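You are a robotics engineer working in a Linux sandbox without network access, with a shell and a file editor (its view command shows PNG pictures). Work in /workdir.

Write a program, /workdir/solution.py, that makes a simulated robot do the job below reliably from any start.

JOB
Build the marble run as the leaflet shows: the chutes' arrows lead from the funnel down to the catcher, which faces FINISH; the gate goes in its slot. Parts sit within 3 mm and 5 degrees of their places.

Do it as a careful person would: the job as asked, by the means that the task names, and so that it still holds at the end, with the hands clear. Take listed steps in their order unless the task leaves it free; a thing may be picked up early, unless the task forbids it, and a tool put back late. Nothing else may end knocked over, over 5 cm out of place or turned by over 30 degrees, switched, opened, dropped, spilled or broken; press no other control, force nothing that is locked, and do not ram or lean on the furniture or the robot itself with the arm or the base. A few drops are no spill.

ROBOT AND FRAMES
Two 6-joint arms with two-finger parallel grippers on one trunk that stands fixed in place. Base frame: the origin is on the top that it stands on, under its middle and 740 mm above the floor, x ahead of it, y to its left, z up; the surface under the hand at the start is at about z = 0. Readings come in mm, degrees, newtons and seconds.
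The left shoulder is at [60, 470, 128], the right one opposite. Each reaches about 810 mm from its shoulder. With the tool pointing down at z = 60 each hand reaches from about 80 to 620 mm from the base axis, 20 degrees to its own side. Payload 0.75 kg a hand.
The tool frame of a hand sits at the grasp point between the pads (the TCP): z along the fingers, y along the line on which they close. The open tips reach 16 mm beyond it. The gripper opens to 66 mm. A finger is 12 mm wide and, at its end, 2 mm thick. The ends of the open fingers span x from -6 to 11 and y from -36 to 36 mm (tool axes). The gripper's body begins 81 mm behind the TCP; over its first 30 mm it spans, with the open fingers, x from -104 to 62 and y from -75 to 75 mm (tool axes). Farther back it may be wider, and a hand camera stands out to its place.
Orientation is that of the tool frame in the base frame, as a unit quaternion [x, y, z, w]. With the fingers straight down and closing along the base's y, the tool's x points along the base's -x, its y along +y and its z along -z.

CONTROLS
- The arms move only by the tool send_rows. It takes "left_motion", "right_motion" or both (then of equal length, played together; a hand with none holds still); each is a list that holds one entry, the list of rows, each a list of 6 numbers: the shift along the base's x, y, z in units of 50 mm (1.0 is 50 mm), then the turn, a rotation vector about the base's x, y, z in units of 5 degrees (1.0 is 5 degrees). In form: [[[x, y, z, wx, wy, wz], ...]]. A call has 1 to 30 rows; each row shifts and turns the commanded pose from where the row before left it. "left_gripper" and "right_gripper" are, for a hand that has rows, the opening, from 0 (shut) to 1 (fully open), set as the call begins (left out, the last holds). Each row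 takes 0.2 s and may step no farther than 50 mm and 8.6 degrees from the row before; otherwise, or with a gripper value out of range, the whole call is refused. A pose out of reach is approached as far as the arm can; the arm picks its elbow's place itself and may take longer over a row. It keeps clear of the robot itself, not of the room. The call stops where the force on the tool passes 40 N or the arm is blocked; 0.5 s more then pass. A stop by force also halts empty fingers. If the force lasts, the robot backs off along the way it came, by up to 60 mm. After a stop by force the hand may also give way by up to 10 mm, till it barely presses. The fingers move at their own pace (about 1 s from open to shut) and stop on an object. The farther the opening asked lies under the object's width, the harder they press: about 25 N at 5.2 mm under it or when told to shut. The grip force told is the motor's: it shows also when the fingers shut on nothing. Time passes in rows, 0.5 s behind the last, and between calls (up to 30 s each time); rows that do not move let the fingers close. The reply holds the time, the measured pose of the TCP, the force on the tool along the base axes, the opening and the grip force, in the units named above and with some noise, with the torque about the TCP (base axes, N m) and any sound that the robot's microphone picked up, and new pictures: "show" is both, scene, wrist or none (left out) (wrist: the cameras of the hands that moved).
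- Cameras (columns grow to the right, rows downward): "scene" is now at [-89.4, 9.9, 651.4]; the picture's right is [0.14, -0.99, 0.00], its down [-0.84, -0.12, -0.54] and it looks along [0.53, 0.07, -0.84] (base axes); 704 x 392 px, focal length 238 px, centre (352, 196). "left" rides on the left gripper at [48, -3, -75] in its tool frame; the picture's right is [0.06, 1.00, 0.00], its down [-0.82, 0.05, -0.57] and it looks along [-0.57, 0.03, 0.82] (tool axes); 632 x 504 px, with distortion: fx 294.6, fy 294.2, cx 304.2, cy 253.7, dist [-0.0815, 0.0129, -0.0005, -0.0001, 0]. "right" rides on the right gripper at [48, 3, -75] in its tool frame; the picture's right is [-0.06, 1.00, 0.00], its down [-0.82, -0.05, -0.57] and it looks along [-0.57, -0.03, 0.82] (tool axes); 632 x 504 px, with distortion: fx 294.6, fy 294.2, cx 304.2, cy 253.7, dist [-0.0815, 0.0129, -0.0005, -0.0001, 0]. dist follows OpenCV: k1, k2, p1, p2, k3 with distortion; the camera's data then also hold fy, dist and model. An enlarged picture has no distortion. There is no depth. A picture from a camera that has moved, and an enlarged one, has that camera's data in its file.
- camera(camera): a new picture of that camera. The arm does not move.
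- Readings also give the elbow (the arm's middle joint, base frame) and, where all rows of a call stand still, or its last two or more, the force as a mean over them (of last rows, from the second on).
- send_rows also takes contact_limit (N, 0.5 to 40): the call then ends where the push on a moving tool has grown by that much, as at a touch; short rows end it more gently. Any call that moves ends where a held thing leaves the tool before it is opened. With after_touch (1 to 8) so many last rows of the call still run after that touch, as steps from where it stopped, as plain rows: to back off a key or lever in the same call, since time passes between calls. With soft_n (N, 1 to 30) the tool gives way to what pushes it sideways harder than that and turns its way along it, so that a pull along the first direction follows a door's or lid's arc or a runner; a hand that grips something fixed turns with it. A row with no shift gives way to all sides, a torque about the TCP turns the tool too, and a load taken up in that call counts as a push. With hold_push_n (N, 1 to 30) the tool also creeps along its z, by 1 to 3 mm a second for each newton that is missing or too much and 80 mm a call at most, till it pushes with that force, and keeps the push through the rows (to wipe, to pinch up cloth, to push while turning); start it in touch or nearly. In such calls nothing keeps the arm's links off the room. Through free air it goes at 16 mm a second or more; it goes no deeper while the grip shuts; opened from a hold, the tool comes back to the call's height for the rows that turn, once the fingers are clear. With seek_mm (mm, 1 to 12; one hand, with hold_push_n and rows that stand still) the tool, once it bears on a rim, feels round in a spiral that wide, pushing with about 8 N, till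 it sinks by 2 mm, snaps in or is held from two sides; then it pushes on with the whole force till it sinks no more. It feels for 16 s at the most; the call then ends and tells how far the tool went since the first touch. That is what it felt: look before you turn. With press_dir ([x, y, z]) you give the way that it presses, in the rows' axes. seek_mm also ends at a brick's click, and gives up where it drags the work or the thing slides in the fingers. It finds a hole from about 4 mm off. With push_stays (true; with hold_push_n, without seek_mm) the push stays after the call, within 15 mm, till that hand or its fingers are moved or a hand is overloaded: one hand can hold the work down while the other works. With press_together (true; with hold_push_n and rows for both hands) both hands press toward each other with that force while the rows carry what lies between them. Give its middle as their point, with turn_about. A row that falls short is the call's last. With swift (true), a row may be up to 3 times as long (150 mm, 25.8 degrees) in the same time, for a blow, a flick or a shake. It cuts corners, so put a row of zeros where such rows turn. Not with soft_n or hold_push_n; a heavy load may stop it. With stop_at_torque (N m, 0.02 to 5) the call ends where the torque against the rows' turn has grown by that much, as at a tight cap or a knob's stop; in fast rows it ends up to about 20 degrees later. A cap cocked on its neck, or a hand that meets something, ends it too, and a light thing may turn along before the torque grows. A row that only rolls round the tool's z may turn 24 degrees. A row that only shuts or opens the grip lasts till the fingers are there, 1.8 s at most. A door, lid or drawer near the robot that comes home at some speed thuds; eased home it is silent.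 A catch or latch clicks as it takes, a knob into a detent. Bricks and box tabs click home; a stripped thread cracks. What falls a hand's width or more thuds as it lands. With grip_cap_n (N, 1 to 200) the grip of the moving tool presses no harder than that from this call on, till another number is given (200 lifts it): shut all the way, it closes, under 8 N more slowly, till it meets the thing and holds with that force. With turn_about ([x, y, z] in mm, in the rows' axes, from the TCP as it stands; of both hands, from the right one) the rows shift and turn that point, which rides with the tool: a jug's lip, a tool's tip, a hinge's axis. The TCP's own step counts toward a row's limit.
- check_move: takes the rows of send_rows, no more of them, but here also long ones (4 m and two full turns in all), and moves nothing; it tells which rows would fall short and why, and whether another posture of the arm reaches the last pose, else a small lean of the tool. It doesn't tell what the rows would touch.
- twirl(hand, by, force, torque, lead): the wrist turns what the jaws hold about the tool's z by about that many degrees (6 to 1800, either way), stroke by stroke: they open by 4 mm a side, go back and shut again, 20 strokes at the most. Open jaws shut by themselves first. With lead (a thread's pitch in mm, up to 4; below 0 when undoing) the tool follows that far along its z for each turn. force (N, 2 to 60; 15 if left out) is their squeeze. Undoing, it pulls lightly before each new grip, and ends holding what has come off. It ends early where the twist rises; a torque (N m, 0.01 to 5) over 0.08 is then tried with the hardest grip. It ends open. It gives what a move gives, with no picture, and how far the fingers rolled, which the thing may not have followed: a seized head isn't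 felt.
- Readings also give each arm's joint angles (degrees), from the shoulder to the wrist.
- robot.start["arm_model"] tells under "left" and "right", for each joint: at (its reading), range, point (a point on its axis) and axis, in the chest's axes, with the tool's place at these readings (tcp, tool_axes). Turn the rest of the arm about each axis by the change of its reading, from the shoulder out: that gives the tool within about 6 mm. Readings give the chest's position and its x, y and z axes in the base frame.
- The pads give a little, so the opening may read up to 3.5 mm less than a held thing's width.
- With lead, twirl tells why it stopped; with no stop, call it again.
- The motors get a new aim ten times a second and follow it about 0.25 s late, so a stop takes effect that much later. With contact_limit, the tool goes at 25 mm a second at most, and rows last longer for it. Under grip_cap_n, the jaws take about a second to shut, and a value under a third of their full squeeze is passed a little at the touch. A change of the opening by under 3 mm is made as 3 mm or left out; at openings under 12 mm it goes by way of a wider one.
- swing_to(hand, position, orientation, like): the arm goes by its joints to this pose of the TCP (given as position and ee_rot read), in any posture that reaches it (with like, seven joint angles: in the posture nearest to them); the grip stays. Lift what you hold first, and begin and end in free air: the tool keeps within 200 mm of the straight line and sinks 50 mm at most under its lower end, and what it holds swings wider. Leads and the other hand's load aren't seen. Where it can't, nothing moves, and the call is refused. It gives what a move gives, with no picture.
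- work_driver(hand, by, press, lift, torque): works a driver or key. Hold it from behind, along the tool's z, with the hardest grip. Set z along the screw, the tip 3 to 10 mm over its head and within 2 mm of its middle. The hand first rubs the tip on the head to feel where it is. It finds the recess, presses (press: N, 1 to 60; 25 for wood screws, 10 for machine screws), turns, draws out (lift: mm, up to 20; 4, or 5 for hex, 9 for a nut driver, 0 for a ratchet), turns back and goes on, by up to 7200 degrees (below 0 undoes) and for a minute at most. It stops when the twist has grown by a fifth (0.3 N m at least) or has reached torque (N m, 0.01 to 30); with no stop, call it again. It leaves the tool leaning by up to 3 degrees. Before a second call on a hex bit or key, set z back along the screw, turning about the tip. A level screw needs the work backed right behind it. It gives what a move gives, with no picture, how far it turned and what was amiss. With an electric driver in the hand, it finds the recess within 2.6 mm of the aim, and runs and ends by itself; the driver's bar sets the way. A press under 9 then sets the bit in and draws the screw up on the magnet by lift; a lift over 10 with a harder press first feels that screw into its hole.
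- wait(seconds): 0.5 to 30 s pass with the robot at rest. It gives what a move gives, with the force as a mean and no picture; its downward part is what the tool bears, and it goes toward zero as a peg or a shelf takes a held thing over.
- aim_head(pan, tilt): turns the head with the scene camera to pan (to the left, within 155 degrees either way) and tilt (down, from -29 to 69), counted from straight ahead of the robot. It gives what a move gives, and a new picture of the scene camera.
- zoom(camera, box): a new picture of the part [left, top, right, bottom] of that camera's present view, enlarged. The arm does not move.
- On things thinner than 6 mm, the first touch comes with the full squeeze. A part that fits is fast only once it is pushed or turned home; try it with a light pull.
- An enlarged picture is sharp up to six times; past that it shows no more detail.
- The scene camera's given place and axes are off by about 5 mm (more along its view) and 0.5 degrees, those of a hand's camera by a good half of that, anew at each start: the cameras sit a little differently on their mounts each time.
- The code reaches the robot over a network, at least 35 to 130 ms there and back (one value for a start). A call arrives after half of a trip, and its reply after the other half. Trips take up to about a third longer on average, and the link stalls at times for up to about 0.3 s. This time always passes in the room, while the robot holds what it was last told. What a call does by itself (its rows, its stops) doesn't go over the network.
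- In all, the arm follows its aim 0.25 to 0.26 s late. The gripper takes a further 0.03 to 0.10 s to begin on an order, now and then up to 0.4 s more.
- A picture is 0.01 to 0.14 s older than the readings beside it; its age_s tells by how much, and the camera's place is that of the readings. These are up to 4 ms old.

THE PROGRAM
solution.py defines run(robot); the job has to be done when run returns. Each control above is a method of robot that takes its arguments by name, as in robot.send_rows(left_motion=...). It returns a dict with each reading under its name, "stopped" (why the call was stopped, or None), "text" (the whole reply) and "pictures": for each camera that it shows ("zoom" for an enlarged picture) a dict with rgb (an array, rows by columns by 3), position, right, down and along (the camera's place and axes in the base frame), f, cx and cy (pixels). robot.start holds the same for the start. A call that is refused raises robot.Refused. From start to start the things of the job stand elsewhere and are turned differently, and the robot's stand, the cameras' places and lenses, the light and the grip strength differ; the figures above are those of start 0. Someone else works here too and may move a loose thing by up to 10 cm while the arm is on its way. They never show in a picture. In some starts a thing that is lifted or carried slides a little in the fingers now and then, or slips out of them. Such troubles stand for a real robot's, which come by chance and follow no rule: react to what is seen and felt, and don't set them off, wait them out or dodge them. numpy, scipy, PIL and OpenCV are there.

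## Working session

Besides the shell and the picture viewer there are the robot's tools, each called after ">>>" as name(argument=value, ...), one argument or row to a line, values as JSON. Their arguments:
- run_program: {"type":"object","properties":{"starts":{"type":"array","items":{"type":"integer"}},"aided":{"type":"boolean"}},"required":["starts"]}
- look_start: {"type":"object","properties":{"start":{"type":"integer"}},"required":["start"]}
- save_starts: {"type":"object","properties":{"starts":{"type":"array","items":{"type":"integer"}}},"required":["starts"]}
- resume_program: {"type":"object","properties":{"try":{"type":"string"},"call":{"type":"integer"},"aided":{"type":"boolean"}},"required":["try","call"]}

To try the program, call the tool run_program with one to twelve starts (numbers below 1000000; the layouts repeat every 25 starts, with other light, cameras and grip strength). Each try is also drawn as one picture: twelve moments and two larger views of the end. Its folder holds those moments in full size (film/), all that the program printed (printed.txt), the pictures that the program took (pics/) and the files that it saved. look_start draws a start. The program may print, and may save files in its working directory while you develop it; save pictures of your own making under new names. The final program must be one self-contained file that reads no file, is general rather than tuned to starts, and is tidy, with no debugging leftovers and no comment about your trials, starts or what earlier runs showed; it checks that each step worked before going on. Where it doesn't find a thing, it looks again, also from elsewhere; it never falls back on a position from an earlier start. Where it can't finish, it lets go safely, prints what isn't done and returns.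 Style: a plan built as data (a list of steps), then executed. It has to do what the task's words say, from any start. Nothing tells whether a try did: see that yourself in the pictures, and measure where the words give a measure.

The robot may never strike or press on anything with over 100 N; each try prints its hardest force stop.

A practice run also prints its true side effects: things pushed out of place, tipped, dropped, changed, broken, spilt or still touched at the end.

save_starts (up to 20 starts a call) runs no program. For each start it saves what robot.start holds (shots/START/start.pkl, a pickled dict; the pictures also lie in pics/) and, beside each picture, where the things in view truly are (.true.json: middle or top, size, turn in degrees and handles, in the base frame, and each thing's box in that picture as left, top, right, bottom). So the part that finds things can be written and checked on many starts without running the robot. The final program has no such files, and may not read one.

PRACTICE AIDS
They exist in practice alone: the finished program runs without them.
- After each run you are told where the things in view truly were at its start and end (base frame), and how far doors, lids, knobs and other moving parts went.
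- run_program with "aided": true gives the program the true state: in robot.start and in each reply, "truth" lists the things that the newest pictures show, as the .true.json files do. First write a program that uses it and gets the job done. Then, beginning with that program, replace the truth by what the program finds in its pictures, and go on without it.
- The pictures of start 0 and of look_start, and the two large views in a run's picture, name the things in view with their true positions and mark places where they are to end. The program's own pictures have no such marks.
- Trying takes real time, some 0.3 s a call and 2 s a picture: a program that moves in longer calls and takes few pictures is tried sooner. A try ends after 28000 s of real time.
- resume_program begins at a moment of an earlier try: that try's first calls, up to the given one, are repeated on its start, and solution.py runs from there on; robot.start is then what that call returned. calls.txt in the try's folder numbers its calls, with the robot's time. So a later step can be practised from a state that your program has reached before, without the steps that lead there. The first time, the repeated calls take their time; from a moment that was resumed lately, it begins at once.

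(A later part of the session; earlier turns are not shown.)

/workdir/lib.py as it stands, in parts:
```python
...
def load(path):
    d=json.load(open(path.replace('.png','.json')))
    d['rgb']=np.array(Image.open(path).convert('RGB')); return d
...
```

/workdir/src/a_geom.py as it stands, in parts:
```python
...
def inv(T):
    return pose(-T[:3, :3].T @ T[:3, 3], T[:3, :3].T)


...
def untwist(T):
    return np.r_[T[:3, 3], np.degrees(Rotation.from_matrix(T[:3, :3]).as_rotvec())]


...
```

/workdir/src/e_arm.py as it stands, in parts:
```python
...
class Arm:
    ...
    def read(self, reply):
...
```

View /workdir/pics/m1.png

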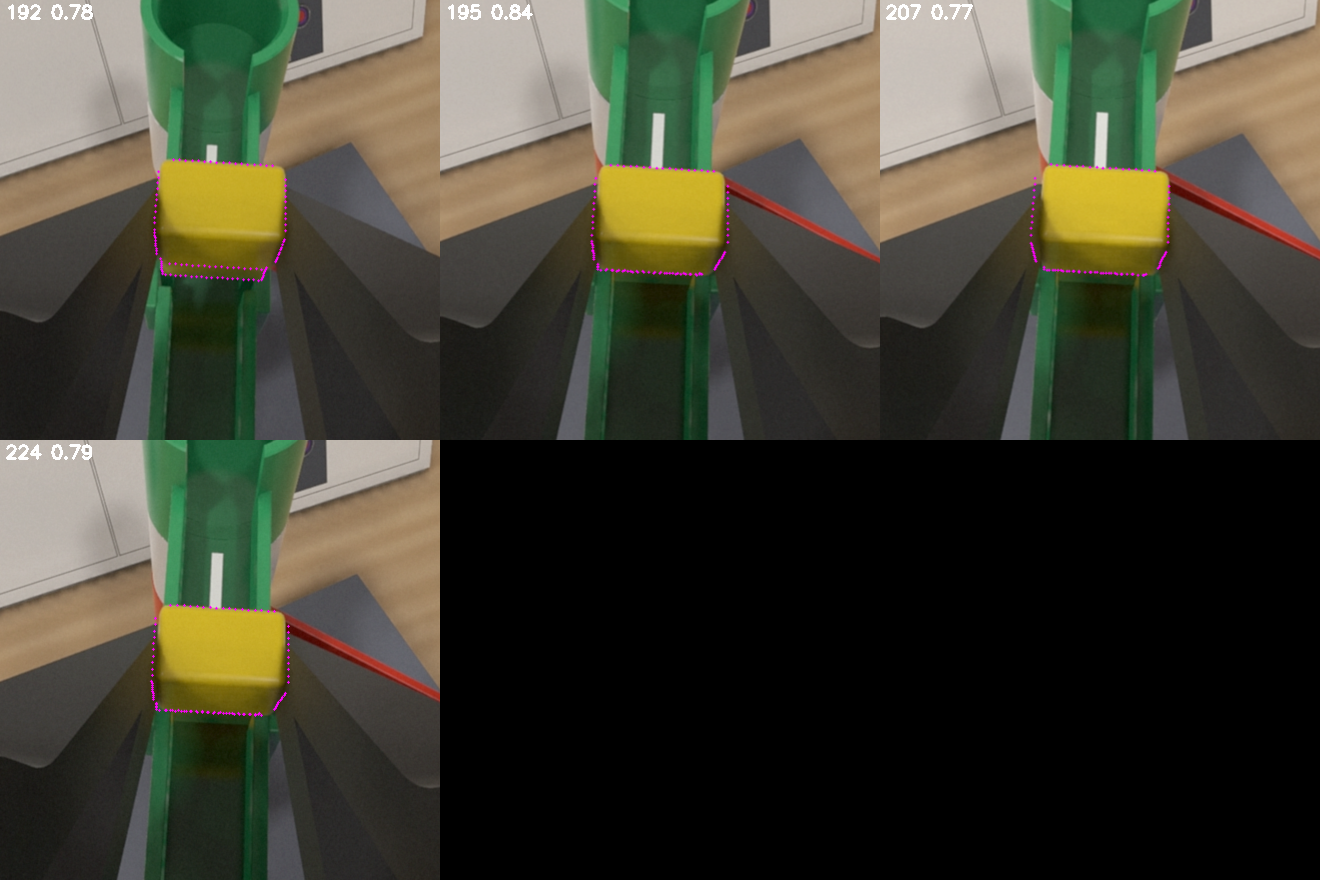

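```bash
cd /workdir && cat src/b_shapes.py && cat devlog.py
```

```text
# ---------------------------------------------------------------- shapes

class Shape:
    """A rigid thing: points along its sharp edges, its round walls, and convex pieces that make up its bulk.

    A wall has the ends of its axis, the radii there, and the side that it faces (zero where it goes all round).
    """

    def __init__(self, colour=None):
        self.edges, self.walls, self.pieces, self.colour = np.zeros((0, 6)), [], [], colour

    @staticmethod
    def along(a, b, step=2.03):
        a, b = np.array(a, float), np.array(b, float)
        n = max(2, int(np.linalg.norm(b - a) / step))
        return np.c_[a + np.outer((np.arange(n) + 0.5) / n, b - a), np.tile((b - a) / np.linalg.norm(b - a), (n, 1))]

    def line(self, *corners, step=2.03):
        self.edges = np.vstack([self.edges] + [self.along(a, b, step) for a, b in zip(corners, corners[1:])])

    def ring(self, centre, radius, first=0, last=360):
        a = np.radians(np.linspace(first, last, int((last - first) * radius / 115), endpoint=False))
        out = np.c_[np.cos(a), np.sin(a), 0 * a]
        self.edges = np.vstack([self.edges, np.c_[centre + radius * out, np.cross(UP, out)]])

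    def piece(self, corners):
        V = np.array(corners, float)
        planes = np.unique(np.round(ConvexHull(V).equations, 4), axis=0)
        self.pieces.append((planes, V, V.mean(0), np.linalg.norm(V - V.mean(0), axis=1).max()))

    def box(self, low, high):
        self.piece(list(itertools.product(*zip(low, high))))

    def rounded_box(self, low, high, radius):
        core = np.array(list(itertools.product(*zip(np.add(low, radius), np.subtract(high, radius)))))
        ways = np.array([way for way in itertools.product((-1, 0, 1), repeat=3) if any(way)])
        self.piece((core[:, None] + radius * ways / np.linalg.norm(ways, axis=1, keepdims=True)).reshape(-1, 3))
        for a, b in itertools.combinations(core, 2):
            if np.count_nonzero(a - b) == 1:
                facing = np.sign(a - core.mean(0)) * (a == b) / np.sqrt(2)
                self.walls.append((a, b, radius, radius, facing))

    def round(self, xy, z0, r0, z1, r1, wall=True):
        a = np.arange(24) * np.pi / 12
        out = np.c_[np.cos(a), np.sin(a), 0 * a]
        self.piece(np.vstack([(*xy, z0) + r0 * out, (*xy, z1) + r1 * out]))
        if wall:
            self.walls.append((np.array([*xy, z0]), np.array([*xy, z1]), r0, r1, np.zeros(3)))

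    def include(self, other, T):
        self.edges = np.vstack([self.edges, np.c_[moved(T, other.edges[:, :3]), other.edges[:, 3:] @ T[:3, :3].T]])
        self.walls += [(moved(T, a), moved(T, b), ra, rb, T[:3, :3] @ facing) for a, b, ra, rb, facing in other.walls]
        for planes, V, centre, radius in other.pieces:
            self.pieces.append((planes @ inv(T), moved(T, V), moved(T, centre), radius))

    def all_edges(self, eye):
        edges = [self.edges]
        for a, b, ra, rb, facing in self.walls:
            length = np.linalg.norm(b - a)
            axis = (b - a) / length
            height = (eye - a) @ axis
            out = eye - a - height * axis
            cosine = (ra + (rb - ra) * height / length) / (np.linalg.norm(out) + 1e-9)
            if abs(cosine) < 0.98:
                out /= np.linalg.norm(out)
                for side in (-1, 1):
                    u = cosine * out + side * np.sqrt(1 - cosine**2) * np.cross(axis, out)
                    if u @ facing >= 0.7 * (facing @ facing):
                        edges.append(self.along(a + ra * u, b + rb * u, 1.0 if facing.any() else 2.03))
        return np.vstack(edges)

    def visible_edges(self, eye):
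        edges = self.all_edges(eye)
        edges = edges[~self.hides(edges[:, :3], eye, -0.25)]
        return edges[:, :3], edges[:, 3:]

    def hides(self, P, eye, margin):
        """Which of the points P have a piece, grown by margin, between them and the eye."""
        hidden, ray = np.zeros(len(P), bool), eye - P
        for planes, _, centre, radius in self.pieces:
            t = np.clip(((centre - P) * ray).sum(1) / (ray * ray).sum(1), 0, 1)
            near = np.flatnonzero(~hidden & (np.linalg.norm(P + t[:, None] * ray - centre, axis=1) < radius + 1))
            if len(near):
                slope = ray[near] @ planes[:, :3].T + 1e-12
                t = (margin - P[near] @ planes[:, :3].T - planes[:, 3]) / slope
                enter, leave = np.where(slope < 0, t, 0).max(1), np.where(slope > 0, t, 1).min(1)
                hidden[near] = np.maximum(enter, 0) < np.minimum(leave, 1)
        return hidden

    def clearance(self, balls, limit=40.0):
        """The least gap between the pieces and the balls (x, y, z, radius), up to limit."""
        least = limit
        for planes, _, centre, radius in self.pieces:
            near = balls[np.linalg.norm(balls[:, :3] - centre, axis=1) - balls[:, 3] < radius + limit]
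            if len(near):
                least = min(least, ((near[:, :3] @ planes[:, :3].T + planes[:, 3]).max(1) - near[:, 3]).min())
        return least

    def corners(self):
        return np.vstack([V for _, V, _, _ in self.pieces])


SOCKETS = {"A": (-29.6, 65.0), "B": (-29.6, -65.0), "C": (83.0, 0.0)}
PLATE, SOCKET_TOP, SPIGOT, STOREY, SLOT_FLOOR = 21.3, 31.0, 8.0, 32.0, 15.0


def make_board():
    s, w = Shape(), 114.6
    s.box((-w, -w, 0), (w, w, PLATE))
    s.line(*[(x * w, y * w, PLATE) for x, y in ((-1, -1), (1, -1), (1, 1), (-1, 1), (-1, -1))], step=3)
    for xy in SOCKETS.values():
        s.round(xy, PLATE, 22, SOCKET_TOP, 19, wall=False)
        for z, radius in ((PLATE, 22), (SOCKET_TOP, 19), (SOCKET_TOP, 16.3)):
            s.ring((*xy, z), radius)
    return s


def add_cup(s, x, notch=None):
    """A socket on a spigot; notch is the heading in which a trough leaves it."""
    s.round((x, 0), SPIGOT + 0.2, 19, 40, 19)
    s.round((x, 0), 0, 14.6, SPIGOT, 14.6, wall=False)
    for z, radius, gap in ((40, 19, 28), (40, 16.35, 32), (SPIGOT + 0.2, 19, 38)):
        s.ring((x, 0, z), radius, *((0, 360) if notch is None else (notch + gap, notch + 360 - gap)))


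def make_column():
    s = Shape("white")
    add_cup(s, 0)
    return s


def make_catcher():
    s = Shape("teal")
    add_cup(s, 0, notch=0)
    s.box((16, -11, SPIGOT), (53.1, 11, 24.5))
    for x, y, z in ((53.1, 11, 24.5), (50.4, 8.1, 24.5), (53.1, 11, SPIGOT)):
        s.line((18, y, z), (x, y, z), (x, -y, z), (18, -y, z))
    return s


def make_funnel():
    s = Shape("yellow")
    s.round((0, 0), 19.8, 28.4, 32, 28.4)
    s.round((0, 0), SPIGOT, 19, 19.8, 28.4)
    s.round((0, 0), 0, 14.6, SPIGOT, 14.6, wall=False)
    for z, radius in ((32, 28.4), (32, 25.4), (19.8, 28.4), (SPIGOT, 19)):
        s.ring((0, 0, z), radius)
    return s


def make_chute(colour, slotted):
    """Runs from its inlet at -x down to its outlet at +x, the way that its arrows point."""
    s = Shape(colour)
    add_cup(s, -65, notch=0)
    add_cup(s, 65, notch=180)

    def rim(x, y, below=0.0):
        return x, y, 26.75 - 0.053 * x - below

    s.piece([p for x in (-49, 49) for y in (-11, 11) for p in (rim(x, y, 12.3), (x, y, SPIGOT))])
    arrow = ((-42, 0), (-42, 1.45), (-21, 1.45), (-21, 3.15), (-11, 0))
    for side in (-1, 1):
        s.piece([p for x in (-49, 49) for y in (8, 11) for p in (rim(x, side * y), (x, side * y, SPIGOT))])
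        for x0, x1 in ((-44, -9), (9, 44)) if slotted else ((-44, 44),):
            s.line(rim(x0, side * 11), rim(x1, side * 11))
            s.line(rim(x0, side * 8), rim(x1, side * 8))
            s.line((x0, side * 11, SPIGOT), (x1, side * 11, SPIGOT))
        s.line(*[rim(x, side * y, 12.2) for x, y in arrow], step=1.5)
        if slotted:
            s.piece([p for x in (-7, 7) for y in (11, 13.9) for p in (rim(x, side * y), (x, side * y, SPIGOT))])
            for x, near, far in ((6.9, 11, 13.9), (1.9, 8, 11)):
                s.line(*[rim(a, side * y) for a, y in ((-x, near), (-x, far), (x, far), (x, near))], step=1.1)
    return s


def make_gate():
    """Stands on the tip of its blade, which lies across x."""
    s = Shape("yellow")
    s.rounded_box((-7, -10.5, 18.8), (7, 10.5, 32.8), 1.8)
    s.piece([(side * x, edge * y, z) for x, y, z in ((0.7, 9.6, 0), (1.6, 10.5, 0.9), (1.6, 10.5, 19))
             for side in (-1, 1) for edge in (-1, 1)])
    for side in (-1, 1):
        s.line((side * 0.7, -9.6, 0), (side * 0.7, 9.6, 0), step=1.6)
        s.line((side * 1.6, -10.5, 0.9), (side * 1.6, 10.5, 0.9), step=1.1)
        for edge in (-1, 1):
            s.line((side * 1.6, edge * 10.5, 0.9), (side * 1.6, edge * 10.5, 18.8), step=1.1)
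    return s


def make_leaflet():
    """A card that leans back on its stand; the origin is the middle of its foot."""
    s = Shape()
    s.line(*[(x, y, z) for x, y, z in ((0, -210, 2), (0, 210, 2), (134, 210, 265), (134, -210, 265), (0, -210, 2))], step=6)
    s.piece([(x, y, z) for x, z in ((0, 0), (0, 2), (134, 265), (195, 0)) for y in (-210, 210)])
    return s


def make_robot():
    """The trunk and the arms' bases."""
    s = Shape()
    s.round((0, 0), 0, 46, 8, 46)
    s.round((0, 0), 0, 30, 150, 30)
    s.piece([(x + dx, y, z) for x, z in ((0, 110), (-150, 540)) for dx in (-22, 22) for y in (-20, 20)])
    for y in (-470, 470):
        s.round((60, y), 0, 108, 20, 108)
        s.round((60, y), 0, 72, 150, 62)
        s.box((-150, y - 48, 0), (20, y + 48, 75))
    return s


def make_keep_out():
    """Where the robot does not let a hand go."""
    s = Shape()
    s.round((0, 0), 0, 58, 50, 58)
    for y in (-470, 470):
        s.round((60, y), -20, 116, 93, 116)
        s.box((-170, y - 65, -20), (60, y + 65, 100))
    return s


@cache
def make_fingers(gap):
    """The fingers as the hand's camera sees them, in the tool frame."""
    s = Shape()
    for side in (-1, 1):
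        def at(x, out, z):
            return x, side * (gap / 2 + out), z

        s.line(at(-1.05, 0, 15.3), at(-24.2, 6.5, -48), step=1.5)
        s.line(at(0, 0, 16.3), at(8, 0, 16.3), step=0.7)
        s.line(at(9, 2.9, 15.3), at(16.5, 19.1, -22), step=1.5)
        s.piece([at(-0.7, 0, 16.3), at(8.8, 0, 16.3), at(8.8, 2.4, 16.3), at(-28, 7.8, -60), at(22, 7, -60),
                 at(23, 35, -58), at(-28, 35, -60)])
        s.piece([at(x, out, z) for x, z in ((33, -50), (30, -43), (23, -38), (0, -80), (33, -80)) for out in (6, 28)])
    return s


@cache
def hand_balls(gap):
    """The hand as balls (x, y, z, radius) in the tool frame: the fingers first, then the body."""
    fingers = []
    for z in (16.3, 10, 3, -5, -13, -22, -34, -48, -64):
        back, front, out = (np.interp(z, (-64, -48, -22, 16.3), v)
                            for v in ((-29, -24, -15, -1), (33, 31, 17, 9), (35, 30, 19, 2.5)))
        fingers += [(x, side * (gap / 2 + y), z, 0) for x in (back, (back + front) / 2, front)
                    for y in (0, out) for side in (-1, 1)]
    body = [(x, y, -98, 20) for x in (-16, 16) for y in (-58, -29, 0, 29, 58)]
    body += [(53, 0, -83, 17), (-52, 0, -112, 24), (-82, 0, -106, 28), (0, 0, -140, 38), (0, 0, -195, 48)]
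    return np.array(fingers), np.array(body, float)




# ======== development logging (not part of the final program)
import pickle as _pk, time as _time, traceback as _tb
np.set_printoptions(precision=1, suppress=True, linewidth=250)
_D = dict(sights=[], pics={}, fits=[], looks=[], scenes=[], states=[]); _S = dict(n=0, t=_time.time(), clock=0, pic=0, npic=0, mov=0)
_F = open('log.txt', 'w')
def _p(*a): print(f"[{_S['n']:3d} {_S['clock']:4.0f}s]", *a, file=_F, flush=True)
class _Robot:
    def __init__(s, r): s._r = r; s.start = r.start; s.Refused = r.Refused
    def __getattr__(s, k):
        f = getattr(s._r, k)
        def g(**kw):
            t = _time.time(); r = f(**kw); _S['n'] += 1; _S['clock'] = r.get('clock', _S['clock']); _S['last'] = r
            _S['pic' if r['pictures'] else 'mov'] += _time.time() - t; _S['npic'] += bool(r['pictures'])
            for key in r['pictures']: _D['pics'].setdefault(key, []).append(_S['n']); r['pictures'][key]['n'] = _S['n']
            if r.get('stopped') or any('out of reach' in x for x in r): _p('  STOP', r.get('stopped'), [(x, r[x]) for x in r if 'out of reach' in x])
            snd = [l for l in r['text'].split('\n') if 'sound' in l or 'hear' in l or 'microph' in l]
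            if snd: _p('  SOUND', snd)
            return r
        return g
def _wrap(cls, name, after=None, before=None):
    f = getattr(cls, name)
    def g(s, *a, **k):
        if before: before(s, *a, **k)
        t = _time.process_time(); r = f(s, *a, **k)
        if after: after(s, r, _time.process_time() - t, *a, **k)
        return r
    setattr(cls, name, g)
_locate = locate
def locate(view, shape, guess, spread, blockers=(), expected=True):
    fit = _locate(view, shape, guess, spread, blockers, expected); colour = shape.colour
    if hasattr(view, 'hand'):
        P, D = outline(view, shape, fit.T, blockers)
        _D['fits'].append(dict(n=view.hand[0], colour=colour, match=fit.match, count=fit.count, guess=guess, T=fit.T, cam=view.T, uv=(view.pixels(moved(fit.T, P)) - view.centre).astype(np.float32)))
        _p('      fit', colour, f'{fit.match:.2f}', fit.count, untwist(inv(guess) @ fit.T))
    return fit
_sight = sight
_vi = View.__init__
def _view(s, picture, *a): _vi(s, picture, *a); s.n = picture.get('n', 0)
View.__init__ = _view
def _lk(arm, v, t, *a):
    for x in (v, v.near): x.hand = x.n, arm.side, round(arm.gap + 4 * bool(arm.held)), arm.tool
_wrap(Arm, 'look', _lk)
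_wrap(Kind, '__post_init__', lambda k, r, t: setattr(k.shape, 'name', k.name))
def sight(view, kind, guesses, blockers=()):
    fit = _sight(view, kind, guesses, blockers); _S['sight'] = fit
    _S.setdefault('loose', []).append(fit.match)
    _p('    LOW sight' if fit.match < 0.7 and not _S.get('in') else '      fit sight', kind.name, f'{fit.match:.2f} n {fit.count}', '' if hasattr(view, 'hand') else 'scene')
    if hasattr(view, 'hand'): _D['sights'].append(dict(hand=view.hand, cam=view.T, gain=view.gain, kind=kind.name, guesses=guesses, blockers=[(getattr(s, 'name', None), T) for s, T in blockers], T=fit.T, match=fit.match, count=fit.count))
    return fit
def _parts(ps): return ' '.join(f"{p.kind.name.split()[0]}({p.middle[0]:.0f},{p.middle[1]:.0f},{p.middle[2]:.0f}{'' if p.T[2,2]>.95 else ' t%.0f'%angle(p.T[:3,2],UP)})" for p in ps)
def _surv(s, r, t):
    b = s.bench; _p('survey', f'{t:.0f}s', 'board', untwist(b.board)[[0, 1, 5]], 'leaflet', None if b.leaflet is None else untwist(b.leaflet)[[0, 1, 5]], 'wall', round(b.wall), 'done', len(s.done), 'missing', s.missing(), '|', _parts(b.loose()))
    _D['scenes'].append((_S['n'], b.view.T, b.board, b.leaflet, b.top, b.wall, [(p.kind.name, p.T, p.seated) for p in b.parts]))
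_wrap(Builder, 'survey', _surv)
_wrap(Bench, 'find', lambda s, r, t, view, kind, *a: hasattr(view, 'hand') and _p('  hand search', kind.name, f'{t:.0f}s', _parts(r)))
_wrap(Builder, 'calibrate', lambda s, r, t, arm: _p('calibrated', arm.side, len(arm.sights), arm.errors, 'lens', untwist(inv(arm.mount) @ arm.lens)[:3]))
def _mv(s, m, t, step):
    lean = lambda st: angle(-(st.T @ m.grip.T)[:3, 2], UP)
    _p('MOVE', _parts([m.part]), '->', f'{step.sockets}{step.storey}' if m.final else f'STAGE {untwist(m.put.T)[[0,1]]} t{angle(m.put.T[:3,2],UP):.0f}', m.arm.side, f'cost {m.cost:.1f} ({m.take.cost:.1f},{m.put.cost:.1f}) lean {lean(m.take):.0f},{lean(m.put):.0f} plan {t:.0f}s')
    _D['states'].append(dict(n=_S['n'], done=[PLAN.index(x) for x in s.done], parts=[(p.kind.name, p.T, p.seated) for p in s.bench.parts], board=s.bench.board, base=s.bench.base,
        arms=[{k: copy.deepcopy(v) for k, v in a.__dict__.items() if k not in ('robot', 'picture', 'held', 'grip', 'keep_out')} for a in s.arms]))
_wrap(Builder, 'next_move', _mv)
def _hd(arm): return untwist(arm.hold @ arm.grip.T)
_wrap(Builder, 'take', lambda s, r, t, m: _p('   taken gap', m.arm.gap, 'hold', _hd(m.arm)) if r else _p('  REPLAN'))
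def _sh(s, r, t, arm, view):
    d = untwist(inv(_S['hold']) @ arm.hold)
    if np.linalg.norm(d[:3]) > 3 or np.linalg.norm(d[3:]) > 5: _p('  SLID', d, 'gap', arm.gap)
_wrap(Builder, 'sight_held', _sh, lambda s, arm, view: _S.update(hold=arm.hold))
_wrap(Builder, 'sight_place', lambda s, r, t, *a: _S.update(place=r))
def _off(T): return untwist(inv(_S['place']) @ T)
_wrap(Builder, 'line_up', lambda s, r, t, m, step, aside: _p('   lined up', _off(m.arm.tool @ m.arm.hold), 'hold', _hd(m.arm), 'place-belief', difference(_S['place'], m.put.T)[:3]))
_wrap(Arm, 'reach', lambda arm, r, t, *poses, **k: k.get('free') is False and _p('   pressed', difference(arm.tool, poses[-1])[:3], 'F', arm.force))
_wrap(Builder, 'press_home', lambda s, r, t, m, *a: _p('   home' if r else '  NOT HOME', _off(m.arm.tool @ m.arm.hold)))
_wrap(Builder, 'seat', lambda s, r, t, m, step: _p('   seated' if step in s.done else '  NOT SEATED', _off(_S['sight'].T), f"{_S['sight'].match:.2f}"))
def _sl(s, r, t, view, part, *a, **k):
    m = sorted(_S['loose']); _S['in'] = False
    if m[-1] < 0.7 or len(m) > 1 and m[-1] - m[-2] < 0.08: _p('    LOW loose', part.kind.name, np.round(np.array(m) * 100))
_wrap(Builder, 'sight_loose', _sl, lambda *a, **k: _S.update({'loose': [], 'in': True}))
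_D['joints'] = []
_wrap(Arm, 'learn_sag', None, lambda a, start, ways: _D['joints'].append((a.side, _S['n'], start, a.q, solve_joints(a.shoulder, a.aim), ways, give(a.q)[0] + a.sag, give(a.q)[1], a.held is not None)))
def _tr(s, *a): Exception.__init__(s, *a); _p('  TROUBLE', *a)
Trouble.__init__ = _tr
_run = run
def run(robot):
    try: _run(_Robot(robot))
    except Exception: _tb.print_exc(file=_F); print(_tb.format_exc()[-300:])
    _p('end; real', round(_time.time() - _S['t']), 'cpu', round(_time.process_time()), 'picture calls', _S['npic'], round(_S['pic']), 'other calls', round(_S['mov']))
    _pk.dump(_D, open('log.pkl', 'wb'))
```

```bash
cd /workdir && cat src/d_bench.py
```

```text
# ---------------------------------------------------------------- the parts and the bench

WALL = 3.0


@dataclass(eq=False)
class Grip:
    """The tool's pose in the part's frame, the part's width there, and how far the grip is from the plainest one.

    A grip that is not firm serves only to turn a part over.
    """
    T: np.ndarray
    width: float
    oddness: float = 0.0
    firm: bool = True

    @property
    def opening(self):
        return min(self.width + 14, 66)

    def squared(self, hold):
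        """A part's pose in the tool frame, less the shifts and turns that the pads leave no room for."""
        return twist(untwist(hold @ self.T) * [1, 0, 1, 0, 1, 0]) @ inv(self.T)


@dataclass(eq=False)
class Kind:
    """A sort of part: rests are the ways it can lie, the usual one first; twins are turns that leave it the same."""
    name: str
    shape: Shape
    rests: list
    twins: list
    grips: list

    def __post_init__(self):
        self.grips = [grip for grip in self.grips if grip.width == WALL
                      or self.shape.clearance(placed(grip.T, np.vstack(hand_balls(grip.opening)))) > 2]
        corners = self.shape.corners()
        self.middle = (corners.min(0) + corners.max(0)) / 2
        self.radius = np.linalg.norm(corners - self.middle, axis=1).max()
        self.balls = np.c_[corners[::3], np.zeros(len(corners[::3]))]
        self.feet = corners[corners[:, 2] < 0.1]

    def lying(self, rest, yaw, place):
        """Its pose at rest with its middle over a place on a level surface."""
        T = pose(R=rot("z", yaw) @ rest) @ pose(-self.middle)
        return shifted(T, place - UP * moved(T, self.shape.corners())[:, 2].min())

    def yaws(self, rest, step):
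        alike = len(self.twins) if abs(rest[2, 2]) > 0.99 else 1
        return np.arange(0, 360 / alike, step if alike <= 2 else 360)


def grips(point, width, yaws, leans, depth=6.0, plainest=0.0, oddness=0.0, firm=True, roll=0.0):
    """Grips on a point of the part, which comes to lie depth beyond the TCP; a roll of 90 closes along its z.

    A positive lean brings the camera down, where it sees less.
    """
    return [Grip(pose(point, rot("x", roll)) @ pointing((0, 0, 0), yaw, lean) @ pose((-3.5, 0, -depth)), width,
                 oddness + firm * ((lean - plainest) / (17 if lean > plainest else 30)) ** 2, firm)
            for yaw in yaws for lean in leans]


def both_ways(*angles):
    return [sign * a for a in angles for sign in (1, -1)]


def make_kinds():
    upright, over = np.eye(3), rot("y", 180)
    same, round_about = [np.eye(4)], [pose(R=rot("z", yaw)) for yaw in range(0, 360, 15)]
    leans, from_below = [0, *both_ways(10, 20, 30, 40, 50)], both_ways(130, 135, 140)

    def on_a_side(roll=0.0):
        return [rot("x", side * 90) @ rot("z", -side * roll) for side in (1, -1)]

    def lengthwise(x, trough):
        """Grips on the cup or the spigot at x; the trough leaves the cup towards the sign of trough."""
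        return (grips((x - 0.9 * trough, 0, 33), 36.2, (90, -90), [0, *both_ways(20, 40, 45, 50)], oddness=8, firm=False)
                + grips((x, 0, 2), 29.2, (90, -90), from_below, depth=13, oddness=8, firm=False))

    def by_the_wall(radius, rim):
        return [grip for y in both_ways(radius)
                for grip in grips((0, y, rim - 5), WALL, [0], leans[:7], depth=10, oddness=9, firm=False)]

    kinds = [
        Kind("funnel", make_funnel(), [upright, rot("y", 55), rot("y", 88), over], round_about,
             grips((0, 0, 25), 56.8, [0], leans) + grips((0, 0, 25), 56.8, [0], from_below, depth=9, firm=False)
             + by_the_wall(26.9, 32)),
        Kind("catcher", make_catcher(), [upright, *on_a_side(8.6), over], same,
             grips((0, 0, 24), 38, (0, 180), leans) + grips((0, 0, 24), 38, both_ways(35, 145), leans[:7], oddness=1)
             + grips((33, 0, 16.5), 22, (0, 180), leans, oddness=4) + lengthwise(0, 1)),
        Kind("column", make_column(), [upright, rot("y", 90), over], round_about,
             grips((0, 0, 24), 38, [0], leans + [-60]) + grips((0, 0, 24), 38, [0], from_below, firm=False)
             + by_the_wall(17.7, 40)),
        Kind("gate", make_gate(), [rot("y", 90), rot("x", 90), over], [np.eye(4), pose(R=rot("z", 180))],
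             [grip for yaw, width in ((0, 21), (90, 14))
              for grip in grips((0, 0, 26), width, [yaw], (-55, -60, -65, -70), depth=13.5, plainest=-65, oddness=yaw / 45)
              + grips((0, 0, 26), width, [yaw], both_ways(75, 90, 105, 135), depth=13.5, firm=False)]
             + grips((0, 0, 16.4), 33, (0, 180), range(0, 180, 15), depth=12.5, oddness=4, firm=False, roll=90))]
    for colour in ("blue", "red", "purple", "green"):
        slotted = colour == "green"
        kinds.append(Kind(colour + " chute", make_chute(colour, slotted), [upright, *on_a_side(), over], same,
                          grips((0, 0, 16.5), 27.8 if slotted else 22, (0, 180), leans) + lengthwise(65, -1)))
    return {kind.name: kind for kind in kinds}


@dataclass(eq=False)
class Part:
    kind: Kind
    T: np.ndarray
    seated: bool = False

    @property
    def middle(self):
        return moved(self.T, self.kind.middle)

    def apart_from(self, others):
        return all(np.linalg.norm(self.middle - other.middle) > 22 for other in others if other.kind is self.kind)


def level(T):
    return pose((*T[:2, 3], 0), rot("z", heading(T[:, 0])))


def loosely(T, across, up, tilt, turn):
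    """A spread given along the world's axes, in the frame of a thing at pose T."""
    R = np.square(T[:3, :3].T)
    return np.sqrt(np.r_[R @ np.square([across, across, up]), R @ np.square([tilt, tilt, turn])])


def pixels_of(mask, stride):
    return stride * np.argwhere(mask[::stride, ::stride])[:, ::-1]


def sight(view, kind, guesses, blockers=()):
    """The best fit of a part near one of the guesses (pose, spread)."""
    best = Fit(None)
    for T, spread in guesses:
        local = view.around(moved(T, kind.middle), kind.radius + 3 * max(spread[:3]) + 6)
        fit = locate(local, kind.shape, T, np.array(spread), blockers)
        if best.T is None or fit.match > best.match + 0.02:
            best = fit
        if best.match > 0.8:
            break
    return best


class Bench:
    """What stands where. The world frame is the base frame, set level on the top by the sight of the board."""

    def __init__(self, kinds):
        self.kinds, self.parts, self.clutter = kinds, [], Shape()
        self.board_shape, self.leaflet_shape, self.robot_shape = make_board(), make_leaflet(), make_robot()
        self.board = self.leaflet = self.view = self.top = None
        self.base, self.wall, self.vacated = np.eye(4), np.inf, []

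    def fixtures(self):
        return [(self.robot_shape, self.base)] + [(self.leaflet_shape, self.leaflet)] * (self.leaflet is not None)

    def loose(self, name=None):
        return [part for part in self.parts if not part.seated and name in (None, part.kind.name)]

    def structure(self, parts=None):
        """Those parts, or else the board with all that is built on it, in the board's frame."""
        shape = Shape()
        if not parts:
            shape.include(self.board_shape, np.eye(4))
        for part in parts or [part for part in self.parts if part.seated]:
            shape.include(part.kind.shape, inv(self.board) @ part.T)
        return shape

    def others(self, *without):
        return [(part.kind.shape, part.T) for part in self.parts if part not in without]

    def obstacles(self, without=None):
        shape = Shape()
        for other, T in self.fixtures() + [(self.board_shape, self.board)] + self.others(without):
            shape.include(other, T)
        shape.box((min(self.wall, 900), -1500, 0), (1500, 1500, 1000))
        return shape

    def forget(self, part):
        """Note that a part is no longer where it was."""
        self.parts.remove(part)
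        self.vacated.append(part)

    def over_board(self, P, margin=0.0):
        return abs(moved(inv(self.board), P)[..., :2]).max(-1) < 114.6 + margin

    def on_top(self, P):
        return (P[:, :2] @ self.top[:, :2].T + self.top[:, 2]).max(1) < 0

    def find_board(self, view):
        """Find the board, and put the view's camera right by it."""
        grey = cv2.erode(view.mask("grey").astype(np.uint8), np.ones((61, 61), np.uint8))
        seeds = view.on_level(pixels_of(grey, 6), PLATE) - PLATE * UP
        seeds = seeds[(seeds[:, 0] > 100) & (seeds[:, 0] < 560) & (abs(seeds[:, 1]) < 350)]
        built = self.board is not None
        shape = self.structure() if built else self.board_shape
        turns = [pose(R=rot("z", yaw)) for yaw in range(0, 360, 6)]
        guesses = [self.board] * built + search(view, self.board_shape, seeds, turns, "grey", 8, 5)
        fits = [locate(view.around(moved(T, shape.corners()), 35), shape, T, (6, 6, 5, 0.5, 0.5, 3)) for T in guesses]
        best = max(fits, key=lambda fit: fit.match, default=Fit(None))
        if best.match < 0.55:
            return False
        if not built:
            self.board = level(best.T)
        elif np.linalg.norm(difference(best.T, self.board)) > 12:
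            self.move_board(level(best.T))
        view.T = self.board @ inv(best.T) @ view.T
        return True

    def move_board(self, T):
        for part in self.parts:
            if part.seated:
                part.T = T @ inv(self.board) @ part.T
        self.board = T

    def find_surroundings(self, view):
        """Find the top's outline, the wall behind it and the leaflet."""
        P = view.on_level(pixels_of(opened(view.mask("wood"), 15), 8), 0)
        P = P[(abs(P[:, :2]) < 1000).all(1)]
        self.top, self.wall = ConvexHull(P[:, :2]).equations, np.percentile(P[abs(P[:, 1]) < 600, 0], 99.8)
        white = opened(view.mask("white"), 5)
        seeds = view.on_level(pixels_of(grown(white, 2) & grown(~white, 2), 3), 0)
        seeds = seeds[(seeds[:, 0] > self.board[0, 3]) & (seeds[:, 0] < self.wall - 60) & (abs(seeds[:, 1]) < 400)]
        turns = [pose(R=rot("z", yaw)) for yaw in range(-30, 31, 3)]
        shape = self.leaflet_shape
        fits = [locate(view.around(moved(T, shape.corners()), 35), shape, T, (6, 6, 2, 0.3, 1, 2))
                for T in search(view, shape, seeds, turns, None, 8, 6)]
        best = max(fits, key=lambda fit: fit.match, default=Fit(None))
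        if best.match > 0.45:
            self.leaflet = level(best.T)

    def guesses(self, view, kind, rest, count, known):
        """Poses in which parts that lie that way, on the top or on the board, may be in the view."""
        scale, colour = view.scale(view.on_level(view.centre, 0)[0]), kind.shape.colour
        uv = pixels_of(grown(opened(view.mask(colour), 2), scale * (10 if colour == "white" else 2)), max(int(2 * scale), 1))
        if not len(uv):
            return []
        turns = [kind.lying(rest, yaw, np.zeros(3)) for yaw in kind.yaws(rest, 8 if kind.radius > 50 else 15)]
        lift = moved(turns[0], kind.middle)
        on_table, on_plate = (view.on_level(uv, z + lift[2]) for z in (0, PLATE))
        seeds = np.vstack([on_table[~self.over_board(on_table)], on_plate[self.over_board(on_plate)]])
        seeds = seeds[self.on_top(seeds)]
        return search(view, kind.shape, seeds[view.sees(seeds, known)] - lift, turns, colour,
                      4 if kind.radius > 25 else 2.5, 4 + 2 * count)

    def find(self, view, kind, count, hints=(), doubted=()):
        """Add up to count parts of a kind from the view; hints are poses to try too, doubted are places to pass over."""
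        found = []
        for rests in (kind.rests[:1], kind.rests[1:]):
            if len(found) < count:
                known = self.fixtures() + self.others()
                guesses = [(T, loosely(T, 3, 1.5, 0.7, 5)) for rest in rests
                           for T in self.guesses(view, kind, rest, count, known)]
                guesses += [(T, np.array([6, 6, 5, 8, 8, 8])) for T in hints]
                fits = [locate(view.around(moved(T, kind.middle), kind.radius + 25), kind.shape, T, spread, known, False)
                        for T, spread in guesses]
                for fit in sorted(fits, key=lambda fit: -fit.match):
                    part = Part(kind, fit.T)
                    if fit.match > 0.62 and len(found) < count and part.apart_from([*self.parts, *doubted]):
                        found.append(part)
                        self.parts.append(part)
        return found

    def find_clutter(self, view):
        """Whatever else lies about, as low prisms."""
        odd = ~view.mask("wood")
        for shape, T in self.others():
            odd &= ~grown(view.silhouette(shape, T), 4)
        self.clutter = Shape()
        for contour in cv2.findContours(opened(odd, 9).astype(np.uint8), cv2.RETR_LIST, cv2.CHAIN_APPROX_NONE)[0]:
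            P = view.on_level(contour[::4, 0], 5)
            if len(P) > 8 and 10 < np.ptp(P[:, :2], axis=0).max() < 110 and self.on_top(P).all():
                self.clutter.piece(np.vstack([P - 5 * UP, P + 11 * UP]))

    def unseen_places(self):
        """Places on the top that something hides from the scene camera."""
        P = np.array(list(itertools.product(range(-140, 700, 40), range(-720, 721, 40), [4.0])))
        P[self.over_board(P), 2] += PLATE
        P = P[self.on_top(P)]
        u, v = np.clip(np.rint(self.view.pixels(P)), 0, self.view.size - 1).astype(int).T
        hidden = ~self.view.mask("wood")[v, u] | ~self.view.sees(P)
        return P[hidden]
```

```bash
cd /workdir && R=$(ls -d runs/024_start141) && awk '/^\[18[0-9]|^\[19[0-9]|^\[20[0-9]/' $R/log.txt | cut -c1-170 | head -90
```

```text
[181  488s]    taken gap 20.2 hold [ 1.1  0.  -0.2  0.   0.2  0. ]
[184  497s]       fit yellow 0.77 108 [ 0.6  0.   0.6  0.1 -0.3 -0.1]
[184  497s]       fit yellow 0.78 108 [ 0.7  0.1  0.8  0.2 -0.2 -0.2]
[184  497s]       fit yellow 0.78 108 [ 0.7  0.1  8.8  0.2 -0.2 -0.2]
[184  497s]       fit yellow 0.70 118 [ 0.8 -1.2 13.1 -1.8  0.   1. ]
[184  497s]       fit sight gate 0.77 n 108 
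[184  497s]       fit None 0.85 656 [-0.3 -0.  -0.3  0.   0.   0.2]
[186  500s]       fit yellow 0.74 108 [ 0.2  0.   0.5  0.1  0.3 -0. ]
[186  500s]       fit yellow 0.75 108 [ 0.2  0.   0.6 -0.   0.4 -0.1]
[186  500s]       fit yellow 0.75 107 [ 0.6  0.   9.3 -0.2  0.7  0.1]
[186  500s]       fit yellow 0.69 97 [-1.3  0.8 15.1  1.2  7.  -1.7]
[186  500s]       fit sight gate 0.74 n 108 
[186  500s]       fit None 0.79 572 [ 0.2 -0.2 -0.  -0.1  0.   0. ]
[188  502s]       fit yellow 0.82 108 [ 0.1  0.   0.2  0.2  0.1 -0.2]
[188  502s]       fit sight gate 0.82 n 108 
[188  502s]       fit None 0.82 549 [-0.1  0.   0.1 -0.  -0.1 -0.1]
[190  504s]       fit yellow 0.74 108 [ 0.   0.   0.1  0.1  0.1 -0.1]
[190  504s]       fit yellow 0.75 108 [ 0.   0.   0.2  0.1  0.1 -0.2]
[190  504s]       fit yellow 0.65 108 [-0.7  0.   6.2  0.5 -1.1 -0.3]
[190  504s]       fit yellow 0.63 122 [-2.1 -1.6 13.3 -3.5  5.7  1.8]
[190  504s]       fit sight gate 0.74 n 108 
[190  504s]       fit None 0.79 577 [-0.2 -0.1  0.  -0.   0.   0. ]
[192  506s]       fit yellow 0.77 108 [ 0.   0.   0.1  0.1  0.1 -0.1]
[192  506s]       fit yellow 0.77 108 [ 0.  -0.   0.1  0.1  0.1 -0.3]
[192  506s]       fit yellow 0.78 108 [-0.   0.   8.   0.2  0.1 -0.4]
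[192  506s]       fit yellow 0.61 110 [-1.8 -2.2 14.2 -4.2  6.3  1.3]
[192  506s]       fit sight gate 0.77 n 108 
[192  506s]       fit None 0.80 568 [ 0.3  0.3  0.3  0.  -0.  -0. ]
[192  506s]    lined up [ 0.   0.7 16.6 -0.1  0.  -0.3] hold [ 1.6 -0.1 -1.9 -0.2  0.4 -0. ] place-belief [-0.   0.3 -0.4]
[193  510s]    pressed [ 1.  -0.7  5.7] F [-0.8 -1.1  8.2]
[195  511s]       fit yellow 0.73 108 [ 0.3 -0.2  0.7  0.   0.3 -0.1]
[195  511s]       fit yellow 0.84 99 [-1.3 -0.7  3.  -1.2  6.4  0.6]
[195  511s]       fit sight gate 0.84 n 99 
[195  511s]   SLID [-1.3 -0.7  3.  -1.2  6.4  0.6] gap 20.2
[195  511s]       fit None 0.77 563 [ 0.5 -0.3  0.2  0.3  0.1 -0.1]
[196  516s]    pressed [ 0.8 -0.5 17.5] F [-5.3 11.4  9.2]
[198  516s]       fit yellow 0.71 98 [ 0.1 -0.1  0.6 -0.   0.2 -0. ]
[198  516s]       fit yellow 0.75 98 [ 0.2  0.1  0.9  0.3  0.3 -0.2]
[198  516s]       fit yellow 0.69 107 [-1.9 -0.1  2.2 -1.4 -2.8  0.6]
[198  516s]       fit yellow 0.69 103 [-0.9 -0.1 10.3 -0.7 -0.9  0.1]
[198  516s]       fit sight gate 0.75 n 98 
[198  516s]       fit None 0.76 798 [-0.9  0.1  0.3  0.4  0.3 -0.5]
[199  519s]   NOT HOME [-0.6 -0.8 23.3  0.4  2.2  0.2]
[200  519s]       fit yellow 0.71 97 [-0.4 -0.2 -0.7 -0.   0.2  0.1]
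[200  519s]       fit yellow 0.73 97 [-0.5  0.2 -0.9  0.4  0.1  0. ]
[200  519s]       fit yellow 0.83 108 [ 1.1  0.1  3.9  0.1 -6.9 -0.1]
[200  519s]       fit sight gate 0.83 n 108 
[200  519s]   SLID [ 1.4  0.6 -4.1  1.  -6.9 -0.4] gap 20.2
[200  519s]       fit None 0.78 721 [-0.5  0.2  0.3 -0.2 -0.   0.2]
[202  522s]       fit yellow 0.79 108 [ 0.1  0.   0.2  0.1  0.2 -0.1]
[202  522s]       fit yellow 0.79 108 [ 0.1  0.   0.2 -0.   0.2 -0. ]
[202  522s]       fit yellow 0.62 102 [-3.3  0.1  6.1  0.6  4.4 -0.7]
[202  522s]       fit yellow 0.61 102 [-3.2  0.1 10.2  0.5  4.4 -0.5]
[202  522s]       fit sight gate 0.79 n 108 
[202  522s]       fit None 0.76 579 [ 0.4 -0.1 -0.2  0.  -0.2  0. ]
[204  524s]       fit yellow 0.76 107 [ 0.2 -0.1  0.5  0.4  0.2 -0.2]
[204  524s]       fit yellow 0.78 107 [ 0.3 -0.   0.5  0.6  0.3 -0.4]
[204  524s]       fit yellow 0.68 108 [-0.2 -0.1  7.2  1.  -0.5 -0.5]
[204  524s]       fit yellow 0.55 101 [-1.6 -1.3 14.5 -2.2  6.6 -0.5]
[204  524s]       fit sight gate 0.78 n 107 
[204  524s]       fit None 0.75 574 [-0.   0.4  0.1  0.1 -0.  -0.1]
[204  524s]    lined up [ 1.8  0.2 17.4  0.6  0.   0. ] hold [ 1.7 -0.5 -2.3 -0.7  0.6 -0.3] place-belief [ 1.  -1.  -0.3]
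[205  527s]    pressed [0.1 0.4 5.7] F [-0.2 -1.2  6.9]
[207  528s]       fit yellow 0.70 108 [-0.1 -0.   0.   0.   0.  -0. ]
[207  528s]       fit yellow 0.77 97 [-1.3 -0.1  3.2  0.4  6.5 -0. ]
[207  528s]       fit yellow 0.60 104 [-4.2  0.5  4.1 -0.   3.1 -0. ]
[207  528s]       fit yellow 0.73 98 [-1.4 -1.2 15.3 -1.7  6.5  0.8]
[207  528s]       fit sight gate 0.77 n 97 
[207  528s]   SLID [-1.3 -0.1  3.2  0.4  6.5 -0. ] gap 20.2
[207  528s]       fit None 0.81 584 [-0.  -0.4  0.  -0.1 -0.2  0.5]
[208  533s]    pressed [ 0.4  0.1 18.2] F [-4.8  9.7  8.5]
```

```bash
cd /workdir && cat > t40.py <<'EOF'
import sys,glob,pickle,numpy as np
exec(open('lib.py').read())
np.set_printoptions(precision=1,suppress=True,linewidth=200)
for run in sorted(sum((glob.glob(f'runs/{b}_start*') for b in sys.argv[1:]),[])):
    try: D=pickle.load(open(run+'/log.pkl','rb'))
    except Exception: continue
    for s in D['sights']:
        n=s['hand'][0]
        fs=[]
        for T,sp in s['guesses']:
            c=[f for f in D['fits'] if f['n']==n and f['colour'] and np.allclose(f['guess'],T) and not any(f is g for g in fs)]
            if c: fs.append(c[0])
        if len(fs)<2: continue
        d=untwist(inv(fs[0]['T'])@s['T'])
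        if np.linalg.norm(d[:3])>1.3 or np.linalg.norm(d[3:])>2.5:
            print(run[5:],n,s['kind'][:6],len(s['guesses']),' '.join(f"{f['match']:.2f}/{f['count']}" for f in fs),d)
EOF
python3 t40.py 022 023 024
```

```text
022_start129 59 catche 4 0.53/150 0.57/150 0.79/193 0.08/158 [-1.  -0.7  4.3 -0.4  6.2  0.8]
022_start129 68 catche 4 0.60/194 0.80/192 [-0.7 -0.1  2.8 -0.1  4.   0.2]
022_start129 116 column 2 0.00/163 0.29/158 [-32.8 -13.5   3.    4.5  -4.2  -1.1]
022_start129 266 gate 2 0.60/149 0.79/150 [-0.6 -0.3  0.2 -1.6 -0.4  7. ]
022_start129 268 gate 2 0.64/143 0.86/141 [ 1.8 -2.8  0.4 -0.6  0.6 -7.1]
022_start139 49 catche 4 0.52/181 0.55/204 0.83/177 [-0.6 -0.1  2.5 -0.1  2.8  0.1]
022_start139 178 gate 2 0.75/158 0.85/143 [ 0.5 -0.   0.1  0.4 -1.  -3. ]
023_start127 68 column 2 0.00/159 0.21/154 [-22.6  10.7   1.3  -1.8  -4.3   0.1]
023_start133 98 red ch 2 0.70/375 0.73/381 [-1.4  0.3  0.7  0.8 -1.8  0. ]
023_start133 119 column 4 0.57/163 0.93/163 [-0.8  0.4 -5.2  0.7  1.7  0. ]
023_start133 248 funnel 4 0.53/167 0.78/167 0.81/167 [-0.7  0.2 -9.2 -0.   1.6 -0. ]
023_start154 90 column 2 0.00/162 0.14/119 [-28.6 -10.1   2.3   1.2  -4.5  -0. ]
024_start135 121 column 2 0.01/146 0.08/134 [10.8 -8.2  0.9  3.3  0.9 -0.9]
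024_start137 102 red ch 2 0.67/394 0.70/384 [ 0.9 -0.5  1.  -0.9 -0.4 -0.1]
024_start137 124 purple 2 0.67/362 0.72/366 [ 0.3  0.3  1.6  0.3 -1.5  0.2]
024_start140 106 red ch 2 0.63/410 0.65/387 [-1.2 -0.3  0.9 -0.7 -2.2  0. ]
024_start140 131 purple 2 0.68/376 0.71/384 [-1.3 -0.1  1.  -0.3 -2.2  0.1]
024_start140 168 green  2 0.64/385 0.69/384 [ 1.7  0.9 -1.8  1.7 -1.1 -0.1]
024_start141 195 gate 4 0.73/108 0.84/99 [-1.6 -0.4  2.2 -1.1  6.   0.6]
024_start141 200 gate 4 0.71/97 0.73/97 0.83/108 [ 1.8  0.1 -3.4  0.1 -7.2 -0.2]
024_start141 207 gate 4 0.70/108 0.77/97 0.60/104 0.73/98 [-1.2 -0.1  3.2  1.1  6.4 -0.4]
024_start141 212 gate 4 0.68/96 0.70/99 0.82/108 [ 1.8  0.2 -3.4  0.2 -7.1 -0.2]
024_start141 224 gate 4 0.72/108 0.79/100 0.78/96 0.78/100 [-1.3 -1.   3.  -1.7  6.3  0.7]
024_start141 229 gate 4 0.70/97 0.70/96 0.63/134 0.87/109 [ 1.6  0.1 -3.5  0.  -7.  -0.1]
024_start142 130 purple 2 0.66/366 0.72/373 [-0.5 -0.3  1.4 -0.8 -1.9  0.2]
```

```bash
cd /workdir && R=runs/024_start142 && awk '/^\[19[0-9]|^\[20[0-9]/' $R/log.txt | grep -v '  fit' | cut -c1-220 | head -30; sed -n '195,201p' $R/calls.txt | cut -c1-400; cat t36.py
```

```text
[191  542s]    pressed [1.2 2.4 4.2] F [ 2.1 -1.3 17.5]
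[194  547s] MOVE gate(172,-166,8 t90) -> CA4 left cost 2.0 (0.3,1.4) lean 35,55 plan 0s
[198  561s]   TROUBLE the left arm is held up
195 551.1 s send_rows
196 558.4 s send_rows
197 560.2 s send_rows
198 561.3 s send_rows
199 563.0 s send_rows
200 570.2 s send_rows
201 573.6 s send_rows
import sys
from lib import *
from show import open_run
run,D,files=open_run(sys.argv[1]);a,b=map(int,sys.argv[2:4])
for j in D['joints']:
    side,n,start,q,aim,ways,droop,fr,held=j
    if a<=n<=b: print(n,'moved',q-start,'surprise',(aim-q-droop-ways*fr),'ways',ways,'fr',fr)
```

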